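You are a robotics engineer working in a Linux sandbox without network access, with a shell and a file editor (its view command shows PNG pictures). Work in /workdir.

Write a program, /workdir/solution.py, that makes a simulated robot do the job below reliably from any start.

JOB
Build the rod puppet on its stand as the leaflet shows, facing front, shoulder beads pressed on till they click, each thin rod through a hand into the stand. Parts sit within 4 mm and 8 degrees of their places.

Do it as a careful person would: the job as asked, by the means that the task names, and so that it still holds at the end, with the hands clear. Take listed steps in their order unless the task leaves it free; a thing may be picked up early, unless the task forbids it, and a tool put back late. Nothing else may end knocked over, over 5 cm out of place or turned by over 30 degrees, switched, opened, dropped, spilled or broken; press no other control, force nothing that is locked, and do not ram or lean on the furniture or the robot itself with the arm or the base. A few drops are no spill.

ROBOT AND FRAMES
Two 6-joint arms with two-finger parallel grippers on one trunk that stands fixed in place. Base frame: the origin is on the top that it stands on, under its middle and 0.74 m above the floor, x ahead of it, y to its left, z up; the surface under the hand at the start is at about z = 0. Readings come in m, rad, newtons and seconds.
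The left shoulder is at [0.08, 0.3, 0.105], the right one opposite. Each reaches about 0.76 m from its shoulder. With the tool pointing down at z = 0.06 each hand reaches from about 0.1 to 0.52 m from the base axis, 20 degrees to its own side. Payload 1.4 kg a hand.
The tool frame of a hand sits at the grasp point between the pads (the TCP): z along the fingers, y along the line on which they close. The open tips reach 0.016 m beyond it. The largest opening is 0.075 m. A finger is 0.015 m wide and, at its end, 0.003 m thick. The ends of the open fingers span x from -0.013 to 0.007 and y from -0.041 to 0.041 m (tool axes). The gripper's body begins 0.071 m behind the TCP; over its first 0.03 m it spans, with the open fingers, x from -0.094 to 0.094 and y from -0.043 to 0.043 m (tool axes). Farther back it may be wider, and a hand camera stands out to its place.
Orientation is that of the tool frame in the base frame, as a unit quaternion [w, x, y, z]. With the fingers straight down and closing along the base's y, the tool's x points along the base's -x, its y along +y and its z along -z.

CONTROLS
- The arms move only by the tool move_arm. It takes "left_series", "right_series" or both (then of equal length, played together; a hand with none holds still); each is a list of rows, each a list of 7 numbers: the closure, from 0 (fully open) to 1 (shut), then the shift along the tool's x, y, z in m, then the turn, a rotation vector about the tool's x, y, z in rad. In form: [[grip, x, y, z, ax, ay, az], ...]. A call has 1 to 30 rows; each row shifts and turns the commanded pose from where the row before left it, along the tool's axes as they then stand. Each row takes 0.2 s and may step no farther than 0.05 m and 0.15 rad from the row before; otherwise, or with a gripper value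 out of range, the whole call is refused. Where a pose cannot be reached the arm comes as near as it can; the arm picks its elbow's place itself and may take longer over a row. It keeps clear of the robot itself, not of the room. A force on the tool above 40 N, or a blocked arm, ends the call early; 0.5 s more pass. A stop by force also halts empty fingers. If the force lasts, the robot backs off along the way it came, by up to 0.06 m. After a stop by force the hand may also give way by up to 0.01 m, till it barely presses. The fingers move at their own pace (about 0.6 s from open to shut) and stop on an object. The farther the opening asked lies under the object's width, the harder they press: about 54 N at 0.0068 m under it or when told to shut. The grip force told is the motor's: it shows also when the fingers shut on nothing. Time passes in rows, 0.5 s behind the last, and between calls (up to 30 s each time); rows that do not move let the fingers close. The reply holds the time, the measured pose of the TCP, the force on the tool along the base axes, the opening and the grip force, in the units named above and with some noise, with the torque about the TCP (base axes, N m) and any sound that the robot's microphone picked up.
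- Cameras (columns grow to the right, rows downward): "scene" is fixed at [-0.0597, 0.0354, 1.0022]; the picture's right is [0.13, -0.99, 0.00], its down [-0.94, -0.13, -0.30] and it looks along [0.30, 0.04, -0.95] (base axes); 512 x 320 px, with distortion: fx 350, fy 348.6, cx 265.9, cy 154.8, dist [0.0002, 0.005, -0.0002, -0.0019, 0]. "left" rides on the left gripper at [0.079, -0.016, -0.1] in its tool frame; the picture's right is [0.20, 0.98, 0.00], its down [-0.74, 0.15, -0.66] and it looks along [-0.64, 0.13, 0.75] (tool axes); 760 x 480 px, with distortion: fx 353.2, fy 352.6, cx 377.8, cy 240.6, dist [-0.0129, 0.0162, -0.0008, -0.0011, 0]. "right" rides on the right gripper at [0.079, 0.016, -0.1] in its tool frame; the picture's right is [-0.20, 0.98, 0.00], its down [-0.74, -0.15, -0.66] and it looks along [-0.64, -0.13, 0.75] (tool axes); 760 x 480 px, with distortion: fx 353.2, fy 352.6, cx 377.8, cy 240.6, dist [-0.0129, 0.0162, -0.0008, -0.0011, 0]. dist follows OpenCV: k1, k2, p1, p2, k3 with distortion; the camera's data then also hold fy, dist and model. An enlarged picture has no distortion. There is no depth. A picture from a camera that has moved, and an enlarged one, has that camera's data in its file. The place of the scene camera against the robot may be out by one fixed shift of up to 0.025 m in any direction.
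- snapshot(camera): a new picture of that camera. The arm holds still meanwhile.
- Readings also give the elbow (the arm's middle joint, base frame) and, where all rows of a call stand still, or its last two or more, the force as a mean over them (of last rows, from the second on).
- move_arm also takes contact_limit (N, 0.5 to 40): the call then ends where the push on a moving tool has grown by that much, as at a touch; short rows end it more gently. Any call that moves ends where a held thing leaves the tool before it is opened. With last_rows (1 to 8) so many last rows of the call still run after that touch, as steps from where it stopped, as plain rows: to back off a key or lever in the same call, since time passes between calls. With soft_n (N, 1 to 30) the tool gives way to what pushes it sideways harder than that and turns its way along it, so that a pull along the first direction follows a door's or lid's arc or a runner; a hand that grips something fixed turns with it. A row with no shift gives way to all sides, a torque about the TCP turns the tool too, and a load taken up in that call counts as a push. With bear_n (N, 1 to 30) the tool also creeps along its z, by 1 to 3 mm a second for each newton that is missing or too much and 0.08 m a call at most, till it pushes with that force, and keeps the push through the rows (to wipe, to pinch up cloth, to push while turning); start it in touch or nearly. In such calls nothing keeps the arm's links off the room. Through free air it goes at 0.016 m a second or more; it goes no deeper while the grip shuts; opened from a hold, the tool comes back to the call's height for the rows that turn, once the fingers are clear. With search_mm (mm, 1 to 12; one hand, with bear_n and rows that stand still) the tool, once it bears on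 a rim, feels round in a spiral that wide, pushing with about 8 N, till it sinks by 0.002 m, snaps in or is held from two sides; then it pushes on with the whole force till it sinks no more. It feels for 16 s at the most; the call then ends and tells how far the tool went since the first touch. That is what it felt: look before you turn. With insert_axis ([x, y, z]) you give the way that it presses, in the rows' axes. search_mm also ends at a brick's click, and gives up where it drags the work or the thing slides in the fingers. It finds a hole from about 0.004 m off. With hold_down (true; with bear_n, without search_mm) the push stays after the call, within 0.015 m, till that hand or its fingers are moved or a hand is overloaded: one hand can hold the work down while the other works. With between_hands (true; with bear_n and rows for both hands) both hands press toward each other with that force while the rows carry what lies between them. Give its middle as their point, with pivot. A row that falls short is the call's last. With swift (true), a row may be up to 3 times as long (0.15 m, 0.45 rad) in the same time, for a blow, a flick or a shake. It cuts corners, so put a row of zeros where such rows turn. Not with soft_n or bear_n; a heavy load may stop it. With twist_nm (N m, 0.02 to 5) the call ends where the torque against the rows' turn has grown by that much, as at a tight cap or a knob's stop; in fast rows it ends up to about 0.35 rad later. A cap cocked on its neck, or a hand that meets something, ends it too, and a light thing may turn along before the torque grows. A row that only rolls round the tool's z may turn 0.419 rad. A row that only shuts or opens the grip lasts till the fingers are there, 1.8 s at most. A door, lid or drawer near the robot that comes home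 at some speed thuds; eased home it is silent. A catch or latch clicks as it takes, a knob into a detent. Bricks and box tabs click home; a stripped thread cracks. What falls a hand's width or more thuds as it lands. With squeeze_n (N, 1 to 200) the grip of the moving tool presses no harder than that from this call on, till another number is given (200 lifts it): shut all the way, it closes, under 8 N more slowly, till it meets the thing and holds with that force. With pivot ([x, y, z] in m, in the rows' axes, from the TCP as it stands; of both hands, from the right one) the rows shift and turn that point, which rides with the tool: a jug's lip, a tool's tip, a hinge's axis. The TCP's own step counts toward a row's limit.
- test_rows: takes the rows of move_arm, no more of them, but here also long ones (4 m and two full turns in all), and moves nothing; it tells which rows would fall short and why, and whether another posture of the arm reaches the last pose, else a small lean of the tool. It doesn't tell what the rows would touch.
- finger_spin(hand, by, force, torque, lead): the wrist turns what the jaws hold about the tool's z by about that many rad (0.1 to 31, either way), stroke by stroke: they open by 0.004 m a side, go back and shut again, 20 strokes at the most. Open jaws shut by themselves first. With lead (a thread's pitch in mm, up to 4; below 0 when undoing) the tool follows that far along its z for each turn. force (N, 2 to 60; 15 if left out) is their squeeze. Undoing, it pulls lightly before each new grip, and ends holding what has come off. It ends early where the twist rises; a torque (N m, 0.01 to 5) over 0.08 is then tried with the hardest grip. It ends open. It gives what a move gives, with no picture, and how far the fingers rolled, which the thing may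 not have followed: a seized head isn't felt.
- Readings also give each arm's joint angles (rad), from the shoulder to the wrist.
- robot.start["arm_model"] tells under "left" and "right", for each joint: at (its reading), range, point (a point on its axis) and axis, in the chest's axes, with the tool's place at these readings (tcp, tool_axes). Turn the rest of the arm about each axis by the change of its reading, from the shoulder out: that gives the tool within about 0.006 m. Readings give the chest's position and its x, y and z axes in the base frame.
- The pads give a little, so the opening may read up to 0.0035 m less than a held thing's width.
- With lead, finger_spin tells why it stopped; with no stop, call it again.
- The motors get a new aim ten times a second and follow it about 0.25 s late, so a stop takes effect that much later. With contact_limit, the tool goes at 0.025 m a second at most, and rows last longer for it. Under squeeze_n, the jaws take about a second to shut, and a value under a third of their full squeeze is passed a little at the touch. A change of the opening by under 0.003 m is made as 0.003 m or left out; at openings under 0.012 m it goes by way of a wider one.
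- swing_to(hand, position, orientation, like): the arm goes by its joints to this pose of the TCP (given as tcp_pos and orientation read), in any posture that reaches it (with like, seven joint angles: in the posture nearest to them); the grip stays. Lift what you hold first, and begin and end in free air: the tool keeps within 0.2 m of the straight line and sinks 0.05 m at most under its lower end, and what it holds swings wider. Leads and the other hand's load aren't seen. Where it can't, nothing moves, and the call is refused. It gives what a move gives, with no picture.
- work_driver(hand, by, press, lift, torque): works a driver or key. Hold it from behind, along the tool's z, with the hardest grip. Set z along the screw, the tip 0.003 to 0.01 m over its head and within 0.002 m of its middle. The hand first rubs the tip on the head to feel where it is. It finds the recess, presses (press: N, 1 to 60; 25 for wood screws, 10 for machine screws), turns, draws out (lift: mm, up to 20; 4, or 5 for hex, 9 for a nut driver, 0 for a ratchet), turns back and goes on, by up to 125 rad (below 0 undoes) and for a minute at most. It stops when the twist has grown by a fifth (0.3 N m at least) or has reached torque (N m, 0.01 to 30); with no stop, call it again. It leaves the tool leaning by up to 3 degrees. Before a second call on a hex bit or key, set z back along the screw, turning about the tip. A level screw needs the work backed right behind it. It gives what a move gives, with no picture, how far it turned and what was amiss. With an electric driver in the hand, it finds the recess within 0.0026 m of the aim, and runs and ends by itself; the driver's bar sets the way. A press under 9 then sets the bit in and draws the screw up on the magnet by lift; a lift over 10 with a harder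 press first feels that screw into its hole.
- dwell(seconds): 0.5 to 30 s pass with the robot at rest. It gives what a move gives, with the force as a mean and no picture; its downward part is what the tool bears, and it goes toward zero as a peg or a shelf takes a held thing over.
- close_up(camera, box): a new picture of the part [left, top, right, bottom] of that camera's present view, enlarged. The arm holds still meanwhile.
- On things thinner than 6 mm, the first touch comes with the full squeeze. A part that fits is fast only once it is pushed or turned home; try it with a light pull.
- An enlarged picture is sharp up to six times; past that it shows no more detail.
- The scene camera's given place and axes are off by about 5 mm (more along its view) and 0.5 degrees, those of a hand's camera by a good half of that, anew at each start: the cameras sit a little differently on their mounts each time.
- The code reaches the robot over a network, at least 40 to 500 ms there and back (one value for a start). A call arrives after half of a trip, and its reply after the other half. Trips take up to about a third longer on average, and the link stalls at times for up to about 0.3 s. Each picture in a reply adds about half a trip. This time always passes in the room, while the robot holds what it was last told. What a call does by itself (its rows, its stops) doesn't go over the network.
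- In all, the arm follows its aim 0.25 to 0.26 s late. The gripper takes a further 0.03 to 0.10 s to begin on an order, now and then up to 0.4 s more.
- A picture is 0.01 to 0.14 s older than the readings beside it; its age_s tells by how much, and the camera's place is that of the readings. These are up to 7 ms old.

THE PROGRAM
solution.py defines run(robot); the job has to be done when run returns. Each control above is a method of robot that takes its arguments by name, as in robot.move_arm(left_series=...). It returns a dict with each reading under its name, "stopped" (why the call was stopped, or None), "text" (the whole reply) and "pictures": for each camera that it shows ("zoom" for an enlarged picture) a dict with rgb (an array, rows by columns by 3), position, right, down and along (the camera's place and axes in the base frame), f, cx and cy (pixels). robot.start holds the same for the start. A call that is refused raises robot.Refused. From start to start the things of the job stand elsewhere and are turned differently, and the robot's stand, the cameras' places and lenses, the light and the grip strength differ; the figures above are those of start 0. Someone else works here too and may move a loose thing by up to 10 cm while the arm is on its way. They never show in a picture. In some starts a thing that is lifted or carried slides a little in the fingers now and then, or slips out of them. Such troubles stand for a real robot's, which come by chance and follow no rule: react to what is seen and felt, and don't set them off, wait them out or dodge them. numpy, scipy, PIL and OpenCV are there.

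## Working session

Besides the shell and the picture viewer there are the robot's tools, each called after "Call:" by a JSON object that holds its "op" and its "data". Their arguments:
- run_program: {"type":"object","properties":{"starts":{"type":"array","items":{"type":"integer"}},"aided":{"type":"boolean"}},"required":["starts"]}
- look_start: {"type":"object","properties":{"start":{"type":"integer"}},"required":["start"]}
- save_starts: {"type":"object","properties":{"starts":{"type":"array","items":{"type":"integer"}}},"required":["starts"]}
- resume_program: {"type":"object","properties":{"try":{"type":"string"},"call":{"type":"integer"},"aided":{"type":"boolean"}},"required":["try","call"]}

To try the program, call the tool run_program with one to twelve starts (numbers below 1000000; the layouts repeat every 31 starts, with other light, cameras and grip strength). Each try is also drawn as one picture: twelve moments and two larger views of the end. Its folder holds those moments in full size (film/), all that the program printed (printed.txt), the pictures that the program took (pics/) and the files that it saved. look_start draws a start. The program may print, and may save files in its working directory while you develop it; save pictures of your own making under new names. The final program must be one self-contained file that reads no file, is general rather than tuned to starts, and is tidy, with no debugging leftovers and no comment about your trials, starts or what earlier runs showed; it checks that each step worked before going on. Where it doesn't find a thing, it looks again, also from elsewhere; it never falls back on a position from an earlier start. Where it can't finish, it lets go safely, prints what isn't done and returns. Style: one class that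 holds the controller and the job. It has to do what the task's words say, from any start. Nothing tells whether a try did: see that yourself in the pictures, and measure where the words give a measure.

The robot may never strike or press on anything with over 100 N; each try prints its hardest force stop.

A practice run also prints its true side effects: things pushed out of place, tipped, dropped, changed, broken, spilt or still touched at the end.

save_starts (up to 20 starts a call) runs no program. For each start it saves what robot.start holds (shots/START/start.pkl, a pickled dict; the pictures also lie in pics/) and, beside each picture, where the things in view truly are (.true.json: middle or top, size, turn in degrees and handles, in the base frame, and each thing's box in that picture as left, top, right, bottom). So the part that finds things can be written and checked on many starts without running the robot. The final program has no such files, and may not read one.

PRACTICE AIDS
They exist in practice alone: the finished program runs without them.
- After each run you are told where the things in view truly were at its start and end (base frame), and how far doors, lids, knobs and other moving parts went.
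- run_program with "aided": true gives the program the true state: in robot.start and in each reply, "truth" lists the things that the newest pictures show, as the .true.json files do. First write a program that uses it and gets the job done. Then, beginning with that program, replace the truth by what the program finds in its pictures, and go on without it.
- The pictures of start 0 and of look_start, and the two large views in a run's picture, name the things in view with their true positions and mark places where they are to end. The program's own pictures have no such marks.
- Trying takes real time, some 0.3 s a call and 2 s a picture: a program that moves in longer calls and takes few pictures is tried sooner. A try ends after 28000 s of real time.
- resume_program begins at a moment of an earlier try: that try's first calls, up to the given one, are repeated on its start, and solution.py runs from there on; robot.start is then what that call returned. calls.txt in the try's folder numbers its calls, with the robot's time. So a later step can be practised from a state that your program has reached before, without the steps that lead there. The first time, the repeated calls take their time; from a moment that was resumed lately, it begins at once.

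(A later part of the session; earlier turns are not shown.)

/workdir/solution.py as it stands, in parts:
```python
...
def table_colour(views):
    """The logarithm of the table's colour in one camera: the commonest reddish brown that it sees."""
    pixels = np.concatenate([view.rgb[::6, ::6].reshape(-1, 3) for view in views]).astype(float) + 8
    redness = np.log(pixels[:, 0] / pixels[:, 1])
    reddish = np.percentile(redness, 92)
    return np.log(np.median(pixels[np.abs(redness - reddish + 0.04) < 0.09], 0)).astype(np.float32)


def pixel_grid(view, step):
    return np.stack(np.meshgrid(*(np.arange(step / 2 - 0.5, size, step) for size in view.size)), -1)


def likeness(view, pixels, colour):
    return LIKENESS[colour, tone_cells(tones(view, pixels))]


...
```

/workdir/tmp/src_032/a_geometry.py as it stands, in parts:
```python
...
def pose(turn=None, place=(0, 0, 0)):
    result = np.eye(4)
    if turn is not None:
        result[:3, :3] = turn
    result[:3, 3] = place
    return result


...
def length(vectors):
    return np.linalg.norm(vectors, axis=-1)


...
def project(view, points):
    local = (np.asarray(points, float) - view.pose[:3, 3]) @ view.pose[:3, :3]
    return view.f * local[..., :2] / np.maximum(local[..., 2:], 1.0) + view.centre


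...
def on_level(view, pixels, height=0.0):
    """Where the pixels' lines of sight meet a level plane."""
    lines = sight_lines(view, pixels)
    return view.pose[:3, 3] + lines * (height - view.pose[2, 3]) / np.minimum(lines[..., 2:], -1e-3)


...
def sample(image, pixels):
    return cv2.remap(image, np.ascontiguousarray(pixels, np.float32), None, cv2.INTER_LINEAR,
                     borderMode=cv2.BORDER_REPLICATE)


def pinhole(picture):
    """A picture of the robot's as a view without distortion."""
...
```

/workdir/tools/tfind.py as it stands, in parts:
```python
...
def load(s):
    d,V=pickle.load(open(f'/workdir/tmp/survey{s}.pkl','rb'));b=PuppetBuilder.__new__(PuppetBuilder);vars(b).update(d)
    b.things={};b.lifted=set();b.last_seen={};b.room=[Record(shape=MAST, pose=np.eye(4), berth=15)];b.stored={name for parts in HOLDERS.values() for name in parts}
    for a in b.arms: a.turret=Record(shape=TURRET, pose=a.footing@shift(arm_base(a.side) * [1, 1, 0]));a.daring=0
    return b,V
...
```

View /workdir/runs/032_start60/film.png

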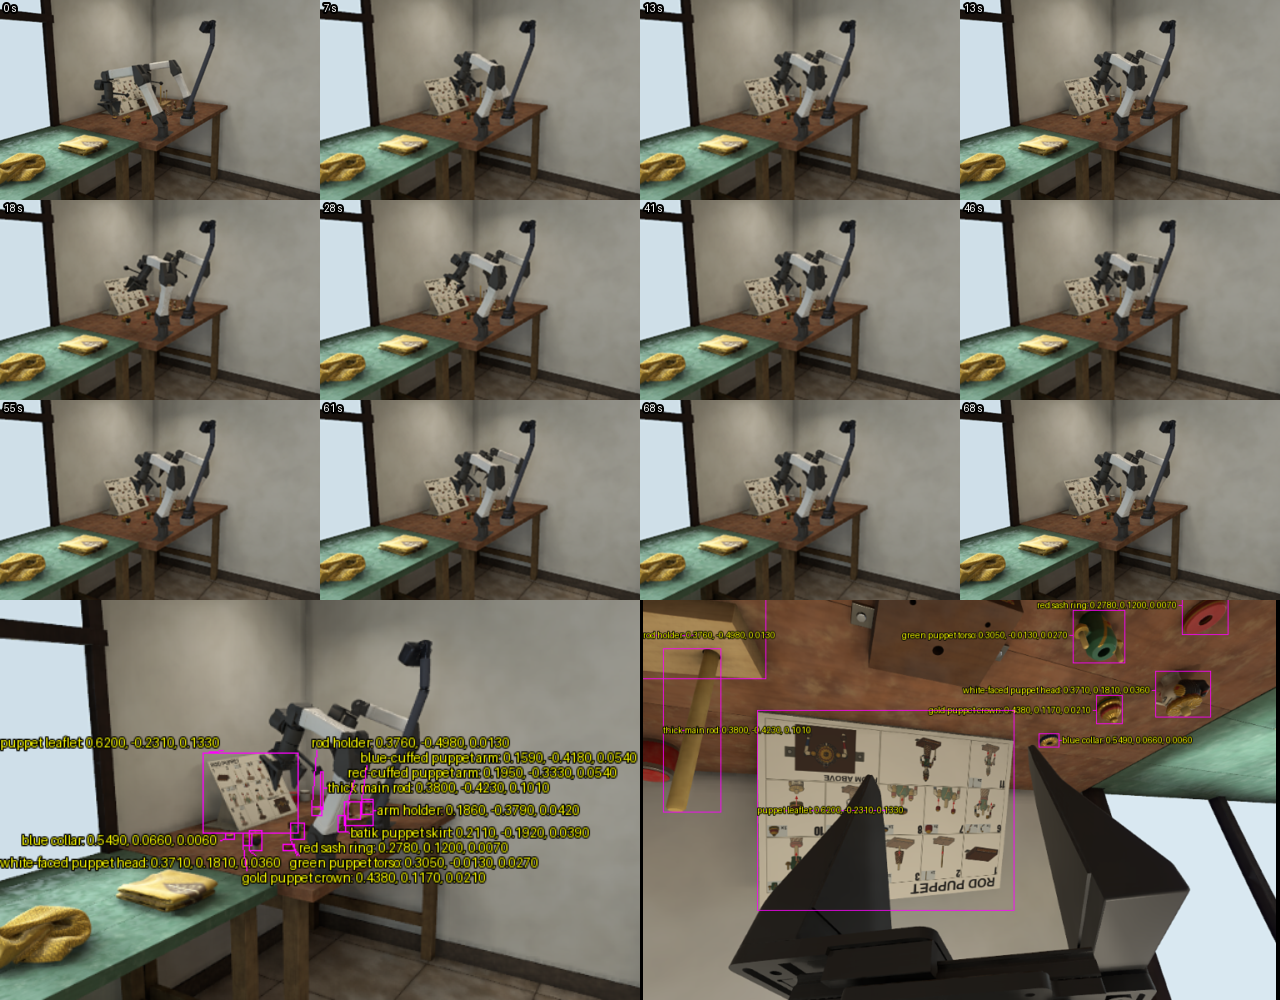

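```bash
cd /workdir && cat src/d_table.py && cat tools/replay.py && grep -n "def locate" -A62 src/k_job.py
```

```text
# ---------------------------------------------------------------- the table's grain as a map

MAP_LOW, MAP_SIZE = np.array([-250, -850]), np.array([1150, 1700])


def table_colour(views):
    """The logarithm of the table's colour in one camera: the commonest reddish brown that it sees."""
    pixels = np.concatenate([view.rgb[::6, ::6].reshape(-1, 3) for view in views]).astype(float) + 8
    redness = np.log(pixels[:, 0] / pixels[:, 1])
    reddish = np.percentile(redness, 92)
    return np.log(np.median(pixels[np.abs(redness - reddish + 0.04) < 0.09], 0)).astype(np.float32)


def pixel_grid(view, step):
    return np.stack(np.meshgrid(*(np.arange(step / 2 - 0.5, size, step) for size in view.size)), -1)


def likeness(view, pixels, colour):
    return LIKENESS[colour, tone_cells(tones(view, pixels))]


def table_grain(view, steepness):
    """The grain of the bare table in a view, seen from straight above at one cell to the mm, and where it is valid."""
    grid = pixel_grid(view, 4)
    tone, lines = tones(view, grid), sight_lines(view, grid)
    bare = (np.abs(tone[..., :2]) < 0.14).all(-1) & (np.abs(tone[..., 2] + 0.3) < 0.9) & (lines[..., 2] < -steepness)
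    bare = ndimage.median_filter(bare, 3)
    if bare.sum() < 50:
        return None
    cells = np.clip(on_level(view, grid[bare])[:, :2] - MAP_LOW, 0, MAP_SIZE).astype(int)
    low, size = cells.min(0), np.ptp(cells, axis=0)
    if size.min() < 40:
        return None
    lens = np.array([[view.f, 0, view.centre[0]], [0, view.f, view.centre[1]], [0, 0, 1]])
    warp = lens @ invert(view.pose)[:3] @ np.c_[[0, 1, 0, 0], [1, 0, 0, 0], [*(low + MAP_LOW), 0, 1]]
    level, valid = (cv2.warpPerspective(image, warp, tuple(size[::-1].tolist()),
                                        flags=cv2.WARP_INVERSE_MAP | cv2.INTER_LINEAR)
                    for image in (np.log(view.rgb[..., 1] + np.float32(8)), cv2.resize(bare.astype(np.float32), view.size)))
    valid = (valid > 0.8).astype(np.float32)
    fine, coarse = (cv2.GaussianBlur(level * valid, (0, 0), s) / (cv2.GaussianBlur(valid, (0, 0), s) + 1e-6)
                    for s in (0.8, 5))
    return Record(grain=np.clip(fine - coarse, -0.08, 0.08) * valid, valid=valid > 0, low=low,
                  window=tuple(slice(a, a + n) for a, n in zip(low, size)))


def extend_map(chart, view, steepness):
    seen = table_grain(view, steepness)
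    if seen:
        np.copyto(chart[seen.window], seen.grain, where=chart[seen.window] == 0)


def match_grain(view, chart, reach, half=16):
    """Pixels of the view and the places on the map whose grain they show."""
    seen, pixels, places = table_grain(view, 0.36), [], []
    if not seen:
        return np.zeros((0, 2)), np.zeros((0, 3))
    whole = cv2.blur((seen.valid & (chart[seen.window] != 0)).astype(np.float32), (2 * half + 1,) * 2,
                     borderType=cv2.BORDER_CONSTANT) > 0.98
    samples = on_level(view, pixel_grid(view, 36 if reach > 10 else 22)).reshape(-1, 3)[:, :2]
    cells = 14 * np.unique((samples - MAP_LOW) // 14, axis=0).astype(int)
    wide = half + reach
    cells = cells[np.all((cells >= np.maximum(seen.low, wide))
                         & (cells < np.minimum(seen.low + whole.shape, MAP_SIZE - wide)), 1)]
    for cell in cells[whole[tuple((cells - seen.low).T)]]:
        (i, j), (k, m) = cell, cell - seen.low
        scores = cv2.matchTemplate(chart[i - wide:i + wide + 1, j - wide:j + wide + 1],
                                   seen.grain[k - half:k + half + 1, m - half:m + half + 1], cv2.TM_CCOEFF_NORMED)
        a, b = np.unravel_index(scores.argmax(), scores.shape)
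        top = scores[max(a - 1, 0):a + 2, max(b - 1, 0):b + 2]
        if top.shape != (3, 3) or top[1, 1] < 0.55:
            continue
        mixed = (top[0, 2] + top[2, 0] - top[0, 0] - top[2, 2]) / 4
        bend = np.array([[2 * top[1, 1] - top[0, 1] - top[2, 1], mixed], [mixed, 2 * top[1, 1] - top[1, 0] - top[1, 2]]])
        if np.linalg.eigvalsh(bend)[0] > 0.01:
            between = np.linalg.solve(bend, [top[2, 1] - top[0, 1], top[1, 2] - top[1, 0]]) / 2
            pixels.append(project(view, [*(cell + MAP_LOW), 0]))
            places.append([*(cell + MAP_LOW + (a, b) - reach + between), 0])
    return np.reshape(pixels, (-1, 2)), np.reshape(places, (-1, 3))


def solve_view_roughly(view):
    """Sets a view's pose from its matches with the map, however far off it was."""
    start = view.pose

    def errors(step):
        view.pose = start @ from_step(step)
        return np.r_[(project(view, view.places) - view.pixels).ravel(), step[:3] / 10]

    errors(least_squares(errors, np.zeros(6)).x)


def solve_view(view, prior, spread):
    """Sets a view's pose, and its doubt, from its matches with the map. Gives the matches' errors in pixels."""
    def errors(step):
        view.pose = prior @ from_step(step)
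        return (project(view, view.places) - view.pixels).ravel()

    step, belief = to_step(invert(prior) @ view.pose), np.linalg.inv(doubt_of(spread, 0.3 * spread))
    for width in (8, 3, 1.2, 0.7, 0.7):
        gaps = errors(step)
        slopes = np.array([errors(step + 1e-5 * unit_step) - gaps for unit_step in np.eye(6)]) / 1e-5
        weighted = slopes * np.repeat(1 / (1 + (length(gaps.reshape(-1, 2)) / width) ** 2) ** 2, 2) / 0.4 ** 2
        view.doubt = np.linalg.inv(belief + weighted @ slopes.T)
        step = step - view.doubt @ (belief @ step + weighted @ gaps)
    return errors(step).reshape(-1, 2)


def locate_view(view, chart, reaches):
    """Corrects the pose of a hand camera's view by the table's grain. Tells whether that worked."""
    prior = view.pose
    for reach in reaches:
        view.pixels, view.places = match_grain(view, chart, reach)
        if len(view.pixels) >= 8:
            flat = on_level(view, view.pixels)[:, :2]
            agreed = cv2.findHomography(flat, view.places[:, :2], cv2.RANSAC, 0.7 + reach / 25)[1][:, 0] > 0
            view.pixels, view.places = view.pixels[agreed], view.places[agreed]
        if len(view.pixels) >= 8 and reach > 10:
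            solve_view_roughly(view)
        if len(view.pixels) < 8 or (length(solve_view(view, prior, reaches[0] / 5)) < 0.8 + reach / 25).sum() < 8:
            view.pose = prior
            return False
    return True
"the state and views at the first take_stock after a loss, rebuilt offline"
from stt import *
import glob,json,re
def picture(f):
    d=json.load(open(f[:-4]+'.json'));d['rgb']=cv2.imread(f)[...,::-1].copy();return d
def after_loss(run,name,nth=0):
    R='/workdir/runs/'+run;b=state(run+'/state_a_'+name.replace(' ','_'));L=open(R+'/log.txt').read().split('\n')
    c=[int(l.split()[0]) for l in L if 'find '+name in l and int(l.split()[0])>70][nth]
    calls=[l.split() for l in open(R+'/calls.txt')];n=sum(1 for x in calls if x and x[0].isdigit() and int(x[0])>c and x[-1] in('snapshot','close_up'))
    F=sorted(glob.glob(R+'/pics/*.png'),key=lambda f:int(f.split('/')[-1].split('_')[0]));F=F[:len(F)-n]
    k=max(i for i,f in enumerate(F) if f.endswith('scene.png'));Q=F[k:]
    p=[p for p in plays(run) if p['call']<=c][-1]
    for a in b.arms: a.joints=p['q'] if a.side==p['side'] else p['other'];a.tool=tool_at(a,a.joints)
    def serve(camera,box=None):
        f=Q.pop(0);return {'pictures':{f[:-4].split('_')[-1]:picture(f)}}
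    b.robot=Record(snapshot=serve,close_up=serve);Q.pop(0)
    views=[b.enlarge(b.scene,np.array([100,100]),3) for _ in range(len(Q)-2)]+[b.snapshot(a) for a in b.arms]
    p=[p for p in plays(run) if p['call']<=c and p['held']]
    arm=b.arms[p[-1]['side']=='right'];old=b.things[name]
    if p[-1]['held']==old.kind and c-p[-1]['call']<30: old.pose=tool_at(arm,p[-1]['q']);b.lifted.add(name);b.stored.discard(name)
    T=[t for cc,_,TT in pickle.load(open(R+'/truths.pkl','rb')) if c-20<cc<=c for t in TT if name.split()[-1] in t['name'] and 'holder' not in t['name']]
    T={tuple(apply(b.body[0].pose,1000*np.array(t['centre'])).round(-1).tolist()) for t in T}
    return b,views,old,T
CASES=[('024_start0','skirt'),('024_start1','torso'),('024_start1','collar'),('024_start2','main rod'),('024_start3','red arm'),('024_start4','skirt'),('024_start5','main rod'),('024_start5','skirt'),('024_start5','second thin rod')]
if __name__=='__main__':
    ims=[]
    for r,n in CASES:
        b,V,old,T=after_loss(r,n);t=min(T,key=lambda t:length(t[:2]-old.pose[:2,3]));print(r,n,old.pose[:3,3].round(),t,len(V))
        w=best_views(V,np.array(t),5);print('  ',[v.camera for v in w]);w=w or [v for v in V if inside(v,project(v,t))]
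        p=project(w[0],t);ims.append(cv2.warpAffine(w[0].rgb,np.array([[1.2,0,150-1.2*p[0]],[0,1.2,150-1.2*p[1]]]),(300,300)))
    mont('/workdir/tmp/m.jpg',ims,5)
217:    def locate(self, arm, view):
218-        """Places a hand camera's view by the table's grain where that shows, else by the arm's joints."""
219-        view.pose = tool_at(arm, view.joints) @ arm.mount
220-        view.located = locate_view(view, self.chart, (8, 3) if len(arm.sightings) > 6 else (70, 10, 3))
221-        view.error = 0.3 if view.located else 1.2
222-        if view.located:
223-            view.sighting = Record(**{**vars(view), "rgb": None})
224-            arm.sightings.append(view.sighting)
225-            calibrate(arm)
226-            self.trim(arm, view)
227-
228-    def trim(self, arm, view):
229-        """Takes out what is left of the tool's error near a located view, as far as that view can be trusted."""
230-        tool = invert(arm.mount)[:3, 3]
231-        slopes = view.pose[:3, :3] @ np.c_[np.eye(3), np.cross(np.eye(3), tool).T]
232-        trust = np.linalg.inv(np.eye(3) + slopes @ view.doubt @ slopes.T / 0.4 ** 2)
233-        self.correct(arm, trust @ (apply(view.pose, tool) - tool_at(arm, view.joints)[:3, 3]))
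234-
235-    def correct(self, arm, error):
236-        """Notes that an arm, with its load, lies this far from where it was taken to be."""
237-        arm.footing = shift(error) @ arm.footing
238-        arm.tool = tool_at(arm, arm.joints)
239-        if arm.held:
240-            arm.held.pose = arm.tool @ arm.grip
241-
242-    def snapshot(self, arm):
243-        view = self.view_of(arm.side, self.robot.snapshot(camera=arm.side)["pictures"][arm.side])
244-        view.joints = arm.joints
245-        self.locate(arm, view)
246-        return self.add_robot(view)
247-
248-    def enlarge(self, view, pixel, zoom):
249-        half = np.array(view.size) / zoom / 2
250-        pixel = np.clip(pixel, half, view.size - half)
251-        reply = self.robot.close_up(camera=view.camera, box=[int(round(v)) for v in (*(pixel - half), *(pixel + half))])
252-        part = self.view_of(view.camera, reply["pictures"]["zoom"])
253-        part.pose, part.error = view.pose, view.error
254-        return self.add_robot(part)
255-
256-    def scan_table(self):
257-        """Enlarged views of the scene camera that together cover the table before the robot."""
258-        self.scene.rgb = self.robot.snapshot(camera="scene")["pictures"]["scene"]["rgb"]
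259-        zoom = np.clip(1.2 * length(self.scene.pose[:3, 3] - (300, 0, 0)) / self.scene.f, 2, 6)
260-        grid = pixel_grid(self.scene, 2)
261-        near = (np.abs(on_level(self.scene, grid)[..., :2] - TABLE_MIDDLE) < TABLE_REACH).all(-1)
262-        pixels = grid[ndimage.binary_opening(near & (likeness(self.scene, grid, TABLE) > 0.3))]
263-        tile = 0.96 * np.array(self.scene.size) / zoom
264-        tiles, counts = np.unique((pixels - pixels.min(0)) // tile, axis=0, return_counts=True)
265-        return [self.enlarge(self.scene, pixels.min(0) + (index + 0.5) * tile, zoom)
266-                for index in tiles[counts * 4 > 0.06 * tile.prod()]]
267-
268-    def level_scene(self):
269-        """Corrects the scene camera's tilt and height, so that the hands' views agree best with its map."""
270-        given = self.scene.pose
271-        sightings = [(s, s.pose, on_level(s, s.pixels), project(self.scene, s.places))
272-                     for arm in self.arms for s in arm.sightings]
273-
274-        def errors(change):
275-            tilt = rotation([change[0] / 1000, change[1] / 1000, 0])
276-            self.scene.pose, gaps = pose(tilt @ given[:3, :3], given[:3, 3] + change[2] * UP), [change / 10]
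277-            for sighting, first, places, pixels in sightings:
278-                sighting.places = on_level(self.scene, pixels)
279-                sighting.pose = shift((sighting.places - places).mean(0)) @ first
```

```bash
cd /workdir && export OPENBLAS_NUM_THREADS=1; python tools/pm.py 032_start60 9 48 4; cat tools/pm.py
```

```text
import sys,glob,re
from PIL import Image,ImageDraw
run=sys.argv[1]; a,b=map(int,sys.argv[2:4]); n=int(sys.argv[4]) if len(sys.argv)>4 else 5
W=1520//n;H=W*12//19
num=lambda f:int(re.findall(r'/(\d+)_[a-z]+\.png',f)[0])
fs=[f for f in sorted(glob.glob(f'/workdir/runs/{run}/pics/*.png'),key=num) if a<=num(f)<=b]
im=Image.new('RGB',(W*n,H*((len(fs)+n-1)//n)))
for c,f in enumerate(fs):
    t=Image.open(f).convert('RGB').resize((W,H)); ImageDraw.Draw(t).text((3,3),f.split('/')[-1],fill=(255,255,0)); im.paste(t,(c%n*W,c//n*H))
im.save(sys.argv[5] if len(sys.argv)>5 else '/workdir/tmp/m.jpg',quality=88)
```

View /workdir/tmp/m.jpg

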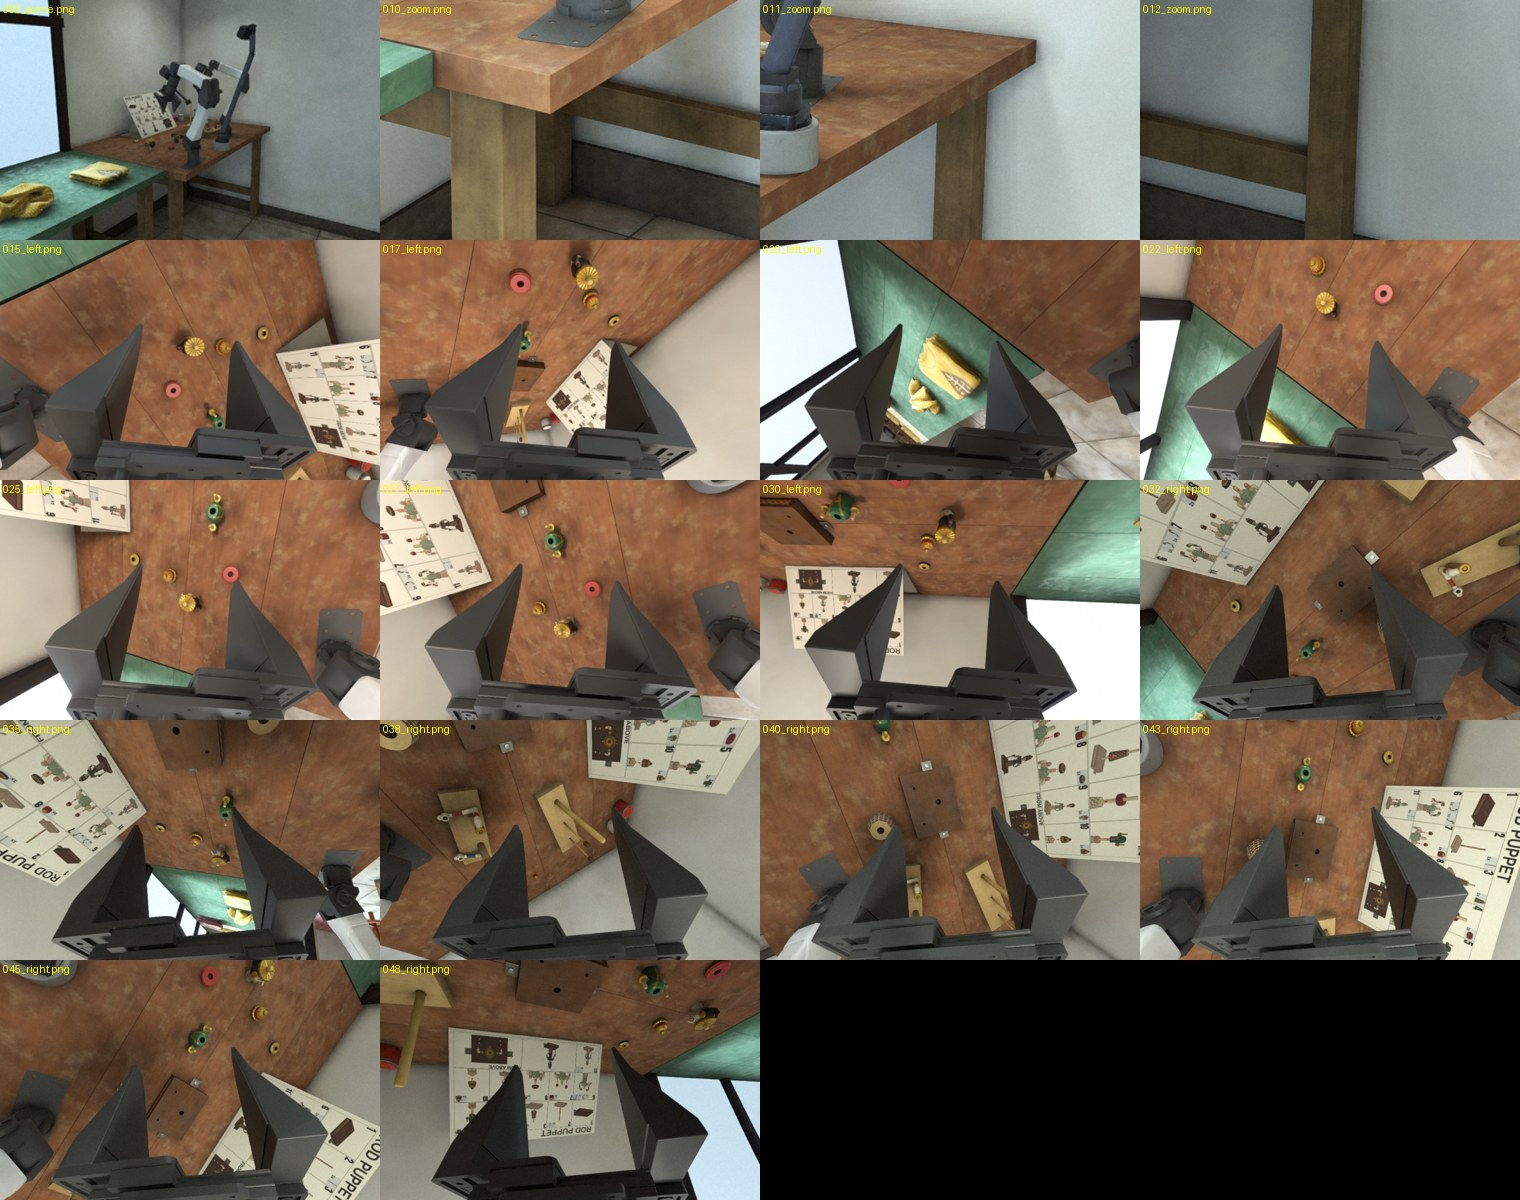

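```bash
cd /workdir && sed -n 1,216p src/k_job.py; grep -n "def tones" -A16 src/*.py
```

```text
# ---------------------------------------------------------------- the job

# High postures of the left arm, close to its base, from which its camera overlooks the table.
LOOKOUTS = np.array([(-0.38, -0.5, 1.7, 1.45, 0, 0), (-0.65, -0.3, 1.7, 1.4, 0.5, 1.8),
                     (-0.7, -0.3, 1.6, 1.45, 0.1, 0.7), (-0.2, -0.5, 1.7, 1.4, 0.3, -1.8),
                     (-0.1, -0.5, 1.7, 1.4, -0.3, -1.9), (-0.4, -0.3, 1.5, 1.4, -0.4, -1.7),
                     (-0.7, -0.3, 1.6, 1.4, -0.3, -1.6)])
FOLDED = np.array([0, -0.6, 1.75, 1.45, 0, 0])
LOOSE_PARTS = ["skirt", "torso", "head", "crown", "sash", "collar", "first bead", "second bead"]
COLUMN = ("main rod", "skirt", "sash", "collar")
EASILY_DISTURBED = ("first thin rod", "second thin rod", "head", "crown")
DETOUR = 3
MOST_DARING = 20


class Setback(Exception):
    """A step did not work as it should."""


class Missing(Setback):
    """A thing is not where it was taken to be."""

    def __init__(self, thing, trouble):
        super().__init__(f"the {thing.kind} {trouble}")
        self.thing = thing


def turned_to(frame, yaw):
    """A nearly upright frame, spun about its own axis to face this way."""
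    return frame @ upright(0, 0, yaw - yaw_of(frame))


def spiral(count):
    """The count-th of some level offsets that spread out evenly from zero."""
    return np.sqrt(max(count, 0)) * np.array([np.cos(2.4 * count), np.sin(2.4 * count), 0])


def entry_height(name):
    """How far above its seat a part first meets the puppet."""
    return 108 if STEPS[name].kind == "thin rod" else STEPS[name].depth


def plan_of(cost, arm, name, grip, start, spot=None, turn=None):
    """A way to take the named thing: to fit it, to stand it on a spot, or to turn a part with it."""
    return Record(cost=cost, arm=arm, name=name, grip=grip, start=start, spot=spot, turn=turn)


class PuppetBuilder:
    def __init__(self, robot):
        self.robot = robot
        self.body = [Record(shape=form, pose=np.eye(4)) for form in (MAST, PLATES)]
        self.things, self.last_seen, self.room, self.balance = {}, {}, list(self.body), {}
        self.chart, self.chance = np.zeros(MAP_SIZE, np.float32), np.random.default_rng(0)
        self.stored, self.lifted, self.built = set(HOLDER_OF), set(), []
        self.arms = [Record(side=side, footing=np.eye(4), offsets=np.zeros(6), calibration=np.zeros(18), mount_spread=4,
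                            sightings=[], closure=0.0, held=None, hover=0, width=WIDEST, bias=np.zeros(6),
                            shunned=[], daring=0, stops=0, attempts=0)
                     for side in SIDES]
        self.clicked = False
        self.take_readings(robot.start)
        for arm in self.arms:
            arm.lens = pinhole(robot.start["pictures"][arm.side])
            arm.mount = arm.given_mount = invert(arm.tool) @ arm.lens.pose
            arm.command, arm.lookouts = arm.joints, LOOKOUTS * np.where([1, 0, 0, 0, 1, 1], SIDES[arm.side], 1)
            arm.rest = arm.lookouts[0]
            arm.turret = Record(shape=TURRET, pose=shift(arm_base(arm.side) * [1, 1, 0]))
        self.scene = self.view_of("scene", robot.start["pictures"]["scene"])
        self.scene.error = 0.5

    # ------------------------------------------------------------ moving

    def take_readings(self, reply):
        for arm in self.arms:
            w, x, y, z = reply[arm.side + "_orientation"]
            tool = pose(Rotation.from_quat([x, y, z, w]).as_matrix(), 1000 * np.array(reply[arm.side + "_tcp_pos"]))
            arm.joints, arm.opening = solve_joints(arm.side, tool), 1000 * reply[arm.side + "_opening"]
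            self.correct(arm, np.zeros(3))
        self.clicked |= any(sound in reply["text"].partition("heard:")[2] for sound in ("snap", "click"))
        return reply

    def other(self, arm):
        return self.arms[arm is self.arms[0]]

    def play(self, arm, postures, slack=0.12):
        """Commands the postures in turn, each in as few rows as will do."""
        path = np.array([arm.command, *postures])
        tools = link_frames(arm.side, path)[3]
        steps = np.array([to_step(invert(a) @ b) for a, b in zip(tools, tools[1:])])
        splits = 1 + np.maximum(length(steps[:, :3]) / 48, length(steps[:, 3:]) / 0.145).astype(int)
        path = [joints for a, b, count in zip(path, path[1:], splits) for joints in np.linspace(a, b, count + 1)[1:]]
        for first in range(0, len(path), 30):
            part = np.array([arm.command, *path[first:first + 30]])
            tools = link_frames(arm.side, part)[3]
            rows = [[arm.closure, *(to_step(invert(a) @ b) / [1000, 1000, 1000, 1, 1, 1]).tolist()]
                    for a, b in zip(tools, tools[1:])]
            reply = self.take_readings(self.robot.move_arm(**{arm.side + "_series": rows}))
            arm.command = part[-1]
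            if reply["stopped"] or "out of reach" in reply["text"] or np.abs(arm.command - arm.joints).max() > slack:
                arm.command, arm.stops = arm.joints, arm.stops + 1
                arm.shunned.append(arm.joints)
                raise Setback(f"the {arm.side} arm was stopped")

    def regain(self, arm, q):
        """Commands a posture close by outright. The rows build on the last command, which may have strayed."""
        tool, sign = link_frames(arm.side, q)[3], SIDES[arm.side]
        x, y, z, w = Rotation.from_matrix(tool[:3, :3]).as_quat()
        like = np.array([-sign * q[0], q[1], 0, q[2], q[3], sign * q[4] + np.pi / 2, -sign * q[5]])
        with contextlib.suppress(self.robot.Refused):
            self.take_readings(self.robot.swing_to(hand=arm.side, position=(tool[:3, 3] / 1000).tolist(),
                                                   orientation=[w, x, y, z], like=like.tolist()))
            arm.command, arm.bias = q, np.zeros(6)

    def sweep(self, arm, corners, stride=45):
        """Moves by the joints through the postures, easing in and out."""
        corners = np.array([arm.command, *corners])
        far = np.r_[0, np.cumsum(length(np.diff(corners, axis=0) * np.maximum(JOINT_LEVER, 330)))]
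        count = int(np.ceil(far[-1] / stride)) + 4
        paces = np.minimum(np.minimum(np.arange(count) + 1, count - np.arange(count)) / 4, 1)
        self.play(arm, [[np.interp(there, far, angles) for angles in corners.T]
                        for there in np.cumsum([*paces, 0]) / paces.sum() * far[-1]])

    def glide(self, arm, tool, pace=5.0, learning=0.3):
        """Moves the tool on a straight line, leading each joint by the lag that its friction causes."""
        start, step = arm.joints, to_step(invert(arm.tool) @ tool)
        shares = np.linspace(0, 1, 2 + int(max(length(step[:3]), 150 * length(step[3:])) / pace))
        path = joints_for(arm, np.array([arm.tool @ from_step(step * share) for share in shares]))
        if joint_room(path).min() < min(-0.02, joint_room(start) - 0.005):
            raise Setback(f"the {arm.side} arm does not reach that far")
        change = path[-1] - start
        path += np.outer(shares, sparing_change(arm, change, arm.grip[:3, 3] if arm.held else PAD) - change)
        lag, friction = joint_lags(arm, path[-1])
        speeds = np.diff(path, axis=0) * (np.ptp(path, axis=0) > 0.001)
        leads = lag + np.sign(speeds) * friction
        commands = path[1:] + leads + 0.19 * np.clip(speeds, -0.02, 0.02)
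        self.play(arm, [start + (lag + 3 * leads[0]) / 4, *commands, commands[-1]])
        arm.bias = arm.bias + learning * np.clip(path[-1] - arm.joints, -0.008, 0.008) * (speeds[-1] != 0)

    def creep(self, arm, tool, allowances):
        """Moves the tool slowly to a pose, once for each allowance, until it is that near. Tells whether it is."""
        for allowed in allowances:
            self.glide(arm, tool, 3)
            if length((arm.tool - tool)[:3, 3]) < allowed:
                return True
        return False

    def around(self, *left_out):
        return self.room + [thing for thing in self.things.values() if all(thing is not other for other in left_out)]

    def obstacles(self, arm, *left_out):
        other = self.other(arm)
        return self.around(arm.held, *left_out) + [other.turret] + arm_things(other, other.joints, other.opening)

    def travel(self, arm, goal, also=()):
        """Takes an arm to a posture by a way that keeps clear of everything, the more so if it has been stopped."""
        things = self.obstacles(arm) + list(also)
        load = apply(arm.grip, thing_balls(arm.held)) if arm.held else ()

        def gap_of(joints, enough):
            return arm_clearance(arm, joints, arm.opening, things, enough, load)

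        for gap in range(28 + 15 * min(arm.stops, 2), 0, -15):
            if way := find_way(arm.joints, goal, gap_of, gap):
                break
        else:
            arm.shunned.append(goal)
            raise Setback(f"the {arm.side} arm finds no clear way")
        self.regain(arm, arm.joints + joint_lags(arm, arm.joints)[0] - arm.bias)
        (lag, friction), arm.hover = joint_lags(arm, goal), 0
        self.sweep(arm, [*way[:-1], goal + lag + friction * np.tanh((goal - [arm.joints, *way][-2]) / 0.02)])
        arm.hover = arm.tool[2, 3]

    def visit(self, choices, also=()):
        """Takes an arm to the best of some postures (merit, arm, joints) that it can get to. Gives that arm, or None."""
        for _, arm, joints in sorted(choices, key=lambda choice: -choice[0])[:5]:
            with contextlib.suppress(Setback):
                self.travel(arm, joints, also)
                return arm
        return None

    def withdraw(self, arm):
        """Draws a hand straight up to the height from which it went down."""
        low = arm.tool
        for rise in np.arange(arm.hover - low[2, 3], 5, -25)[::-1]:
            self.glide(arm, shift(rise * UP) @ low, learning=0)

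    def park(self):
        """Takes the arms that hold nothing to their places of rest, whichever can go first."""
        for arm in self.arms + self.arms[:1]:
            with contextlib.suppress(Setback):
                if not arm.held and np.abs(arm.joints - arm.rest).max() > 0.05:
                    self.travel(arm, arm.rest)

    def open_to(self, arm, opening):
        arm.closure = float(np.clip(1 - opening / WIDEST, 0, 1))
        self.play(arm, [arm.joints + joint_lags(arm, arm.joints)[0]] * 3)

    # ------------------------------------------------------------ seeing

    def view_of(self, camera, picture):
        view = pinhole(picture)
        view.camera, view.postures = camera, [(arm.joints, arm.opening) for arm in self.arms]
        view.balance = self.balance[camera] if camera in self.balance else table_colour([view])
        return view

    def add_robot(self, view):
        """Notes in a view what the robot itself hides."""
        view.robot = list(self.body)
        for arm, posture in zip(self.arms, view.postures):
            view.robot += arm_things(arm, *posture)
            if arm.side == view.camera:
                view.robot[-1].pose = view.pose @ invert(arm.mount)
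        grid = pixel_grid(view, 8)
        hidden = hit_things(view.robot, view.pose[:3, 3], sight_lines(view, grid).reshape(-1, 3))[2] >= 0
        view.unhidden = 1 - hidden.reshape(grid.shape[:2]).astype(np.float32)
        return view

src/c_fitting.py:7:def tones(view, pixels):
src/c_fitting.py-8-    """Redness, blueness and brightness at the pixels, as logarithms relative to the table's colour."""
src/c_fitting.py-9-    levels = np.log(sample(view.rgb, pixels) + np.float32(8)) - view.balance
src/c_fitting.py-10-    levels[..., [0, 2]] -= levels[..., [1]]
src/c_fitting.py-11-    return levels[..., [0, 2, 1]]
src/c_fitting.py-12-
src/c_fitting.py-13-
src/c_fitting.py-14-def likeness_table(lights):
src/c_fitting.py-15-    """For every colour, how well each tone suits it, from 0 to 1. The last row, for NOTHING, is all ones.
src/c_fitting.py-16-
src/c_fitting.py-17-    Lights: the ways in which the colours may be seen, each as a share of the full light, a sheen and a weight."""
src/c_fitting.py-18-    cells = TONE_LOW + (np.indices(TONE_COUNT).reshape(3, -1).T + 0.5) * TONE_STEP
src/c_fitting.py-19-    table = np.zeros((len(SHADES) + 1, len(cells)), np.float32)
src/c_fitting.py-20-    for (colour, shades), (light, sheen, weight) in itertools.product(SHADES.items(), lights):
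src/c_fitting.py-21-        for shade in np.array(shades):
src/c_fitting.py-22-            levels = np.exp(shade[2] + np.array([shade[0], shade[1], 0])) * TABLE_LEVELS
src/c_fitting.py-23-            middle = np.log(((levels - 8) * light + 8 + sheen * SHEEN_LEVELS) / TABLE_LEVELS)
```

```bash
cd /workdir && grep -n "TABLE_MIDDLE\|table_colour\|scan_table\|scene.balance" src/*.py; grep -n "def sample" -A10 src/a_geometry.py; grep -n "def pinhole" -A16 src/a_geometry.py; cat tools/stt.py | head -30; cat tools/ed.py
cat > tools/tsc.py <<'E'
import sys,glob,json,re,importlib.util
import numpy as np,cv2
from scipy import ndimage
sp=importlib.util.spec_from_file_location('S','/workdir/solution.py');S=importlib.util.module_from_spec(sp);sp.loader.exec_module(S)
def picture(f):
    d=json.load(open(f[:-4]+'.json'));d['rgb']=cv2.imread(f)[...,::-1].copy();return d
G=np.stack(np.meshgrid(np.arange(100,550,2.),np.arange(-300,300,2.),0),-1)[:,:,0]
def tiles(v):
    zoom = np.clip(1.2 * S.length(v.pose[:3, 3] - (300, 0, 0)) / v.f, 2, 6)
    grid = S.pixel_grid(v, 2)
    near = (np.abs(S.on_level(v, grid)[..., :2] - S.TABLE_MIDDLE) < S.TABLE_REACH).all(-1)
    pixels = grid[ndimage.binary_opening(near & (S.likeness(v, grid, S.TABLE) > 0.3))]
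    if not len(pixels): return 0,0
    tile = 0.96 * np.array(v.size) / zoom
    t, counts = np.unique((pixels - pixels.min(0)) // tile, axis=0, return_counts=True)
    t=t[counts * 4 > 0.06 * tile.prod()]
    p=S.project(v,G[::5,::5]).reshape(-1,2);c=pixels.min(0)+(t+.5)*tile
    return len(t),(np.abs(p[:,None]-c)<tile/1.92).all(-1).any(1).mean()
seen=set()
for R in sorted(glob.glob('/workdir/runs/0[23]*'))[::-1]+sorted(glob.glob('/workdir/shots/*')):
    k=re.findall(r'(\d+)$',R)[0]
    F=sorted(glob.glob(R+'/pics/00*_scene.png'))
    if k in seen or not F: continue
    seen.add(k)
    v0,v=S.pinhole(picture(F[0])),S.pinhole(picture(F[-1]))
    old=S.table_colour([v0]);new=S.table_colour([S.Record(rgb=S.sample(v.rgb,S.project(v,G)))])
    v.balance=old;a=tiles(v);v.balance=new;b=tiles(v)
    d=old-new
    print(k,int(k)%31,len(F),'d %.2f %.2f %.2f'%(d[0]-d[1],d[2]-d[1],d[1]),'old %d %.2f new %d %.2f'%(*a,*b))
E
OPENBLAS_NUM_THREADS=1 python tools/tsc.py | column -c 160
```

```text
src/d_table.py:6:def table_colour(views):
src/e_finding.py:3:TABLE_MIDDLE, TABLE_REACH = np.array([250, 0]), np.array([480, 740])
src/e_finding.py:27:    grid = TABLE_MIDDLE + np.stack(np.meshgrid(*(np.arange(-r, r, cell) for r in TABLE_REACH), indexing="ij"), -1)
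src/k_job.py:202:        view.balance = self.balance[camera] if camera in self.balance else table_colour([view])
src/k_job.py:256:    def scan_table(self):
src/k_job.py:261:        near = (np.abs(on_level(self.scene, grid)[..., :2] - TABLE_MIDDLE) < TABLE_REACH).all(-1)
src/k_job.py:295:        tiles, views = self.scan_table(), []
src/k_job.py:296:        self.balance["scene"] = table_colour(tiles)
src/k_job.py:305:            self.balance[arm.side] = table_colour(seen)
src/k_job.py:386:            return np.minimum(gaps, 400 - length(points[:, :2] - TABLE_MIDDLE))
src/k_job.py:540:            views = self.scan_table() + [self.snapshot(arm) for arm in self.arms]
103:def sample(image, pixels):
104-    return cv2.remap(image, np.ascontiguousarray(pixels, np.float32), None, cv2.INTER_LINEAR,
105-                     borderMode=cv2.BORDER_REPLICATE)
106-
107-
108-def pinhole(picture):
109-    """A picture of the robot's as a view without distortion."""
110-    rgb, f = picture["rgb"], picture["f"]
111-    centre = np.array([picture["cx"], picture["cy"]])
112-    if "dist" in picture:
113-        lens = np.array([[f, 0, centre[0]], [0, picture["fy"], centre[1]], [0, 0, 1]])
108:def pinhole(picture):
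109-    """A picture of the robot's as a view without distortion."""
110-    rgb, f = picture["rgb"], picture["f"]
111-    centre = np.array([picture["cx"], picture["cy"]])
112-    if "dist" in picture:
113-        lens = np.array([[f, 0, centre[0]], [0, picture["fy"], centre[1]], [0, 0, 1]])
114-        ideal = np.array([[f, 0, centre[0]], [0, f, centre[1]], [0, 0, 1]])
115-        warp = cv2.initUndistortRectifyMap(lens, np.array(picture["dist"], float), None, ideal,
116-                                           rgb.shape[1::-1], cv2.CV_32FC1)
117-        rgb = cv2.remap(rgb, *warp, cv2.INTER_CUBIC, borderMode=cv2.BORDER_REPLICATE)
118-    axes = Rotation.from_matrix(np.c_[picture["right"], picture["down"], picture["along"]]).as_matrix()
119-    return Record(rgb=cv2.GaussianBlur(rgb, (0, 0), 0.6), f=f, centre=centre, size=rgb.shape[1::-1],
120-                  pose=pose(axes, 1000 * np.asarray(picture["position"])))
121-
122-
123-# ---------------------------------------------------------------- shapes
124-
from ga import *
def state(f):
    d,_=pickle.load(open('/workdir/runs/'+f+'.pkl','rb'));b=PuppetBuilder.__new__(PuppetBuilder);vars(b).update(d)
    for t in b.things.values(): t.shape=SHAPES[t.kind]
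    for a in b.arms: a.daring=getattr(a,"daring",0);a.attempts=a.stops=0;b.lifted=set()
    b.last_seen={};fixup(b);return b
def fixup(b):
    l,r=(a.turret.pose[:3,3] for a in b.arms);P=pose(swing((0,1,0),l-r),(l+r)/2)@shift((-60,0,0))
    n=len(getattr(b,'body',[0]));b.body=[Record(shape=f,pose=P) for f in(MAST,PLATES)];b.room=b.body+b.room[n:]
def tilt(T): return np.degrees(np.arcsin(T[2,0]))
def plays(r): return pickle.load(open('/workdir/runs/'+r+'/plays.pkl','rb'))
np.set_printoptions(precision=2,suppress=True,linewidth=170)
def sub(f,a,b):
    f='/workdir/src/'+f+'.py';s=open(f).read();assert a in s,a;open(f,'w').write(s.replace(a,b,1))
def redef(f,text):
    "replace the def (method or function) of the same name by the text"
    import re
    f='/workdir/src/'+f+'.py';s=open(f).read();text=text.strip('\n')+'\n'
    ind,name=re.search(r'^( *)def (\w+)\(',text,re.M).groups()
    m=re.search(r'^%sdef %s\(.*\n(?:\n*%s +\S.*\n)*'%(ind,name,ind),s,re.M);assert m,name
    open(f,'w').write(s[:m.start()]+text+s[m.end():])bash: column: command not found
```

```bash
cd /workdir && export OPENBLAS_NUM_THREADS=1; ls runs/032_start117/pics/*.png | sed 's/.*\///' | sort -n | awk -F_ '$1>=590 && $1<=720' | tr '\n' ' '; sed -n 545,660p runs/032_start117/calls.txt | awk '{printf "%s:%s:%s ",$1,$2,substr($4,1,2)}'; python tools/pm.py 032_start117 594 660 5
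```

```text
590_zoom.png 595_scene.png 599_left.png 600_zoom.png 603_left.png 604_zoom.png 615_scene.png 616_scene.png 617_zoom.png 618_zoom.png 619_zoom.png 620_zoom.png 621_zoom.png 622_zoom.png 623_zoom.png 624_zoom.png 625_zoom.png 626_zoom.png 627_zoom.png 628_left.png 629_right.png 632_left.png 633_zoom.png 640_left.png 641_zoom.png 644_left.png 645_zoom.png 654_scene.png 655_scene.png 656_zoom.png 657_zoom.png 658_zoom.png 659_zoom.png 660_zoom.png 661_zoom.png 662_zoom.png 663_zoom.png 664_zoom.png 665_zoom.png 666_zoom.png 667_left.png 668_right.png 671_left.png 672_zoom.png 679_left.png 680_zoom.png 683_left.png 684_zoom.png 694_scene.png 698_left.png 699_zoom.png 702_scene.png 703_scene.png 704_zoom.png 705_zoom.png 706_zoom.png 707_zoom.png 708_zoom.png 709_zoom.png 710_zoom.png 711_zoom.png 712_zoom.png 713_zoom.png 714_zoom.png 715_left.png 716_right.png 719_left.png 720_zoom.png 545:1063.4:cl 546:1063.9:cl 547:1066.3:sw 548:1072.0:mo 549:1073.0:sw 550:1078.5:mo 551:1078.8:sn 552:1083.4:mo 553:1084.4:sw 554:1089.3:mo 555:1089.6:sn 556:1090.2:cl 557:1092.6:mo 558:1095.2:mo 559:1095.5:sn 560:1096.1:cl 561:1098.4:mo 562:1099.8:mo 563:1101.7:mo 564:1103.5:mo 565:1105.5:mo 566:1107.3:sw 567:1110.2:mo 568:1111.6:mo 569:1112.6:sw 570:1117.3:mo 571:1117.6:sn 572:1118.1:sn 573:1118.6:cl 574:1119.1:cl 575:1119.6:cl 576:1120.1:cl 577:1120.6:cl 578:1121.1:cl 579:1121.6:cl 580:1122.1:cl 581:1122.6:cl 582:1123.0:cl 583:1123.5:cl 584:1124.0:sn 585:1124.7:sn 586:1148.0:sw 587:1152.5:mo 588:1152.8:sn 589:1153.5:cl 590:1183.7:sw 591:1187.9:mo 592:1193.9:mo 593:1194.9:sw 594:1200.0:mo 595:1200.3:sn 596:1200.9:cl 597:1203.6:mo 598:1206.2:mo 599:1206.5:sn 600:1207.1:cl 601:1210.1:mo 602:1211.5:mo 603:1212.9:mo 604:1214.6:mo 605:1216.6:mo 606:1218.8:mo 607:1219.9:sw 608:1224.9:mo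 609:1225.2:sn 610:1225.8:sn 611:1226.3:cl 612:1226.8:cl 613:1227.2:cl 614:1227.7:cl 615:1228.2:cl 616:1228.7:cl 617:1229.2:cl 618:1229.7:cl 619:1230.2:cl 620:1230.7:cl 621:1231.2:cl 622:1231.7:sn 623:1232.4:sn 624:1256.1:sw 625:1260.5:mo 626:1260.9:sn 627:1261.5:cl 628:1291.6:sw 629:1296.0:mo 630:1302.2:mo 631:1303.3:sw 632:1308.5:mo 633:1308.8:sn 634:1309.4:cl 635:1312.2:mo 636:1314.8:mo 637:1315.2:sn 638:1315.7:cl 639:1318.8:mo 640:1321.1:mo 641:1323.3:mo 642:1325.6:mo 643:1327.8:mo 644:1329.4:mo 645:1331.9:mo 646:1332.9:sw 647:1338.2:mo 648:1338.5:sn 649:1344.7:mo 650:1345.8:sw 651:1350.8:mo 652:1351.1:sn 653:1351.8:cl 654:1353.3:sw 655:1358.4:mo 656:1358.7:sn 657:1359.2:sn 658:1359.7:cl 659:1360.2:cl 660:1360.7:cl 
```

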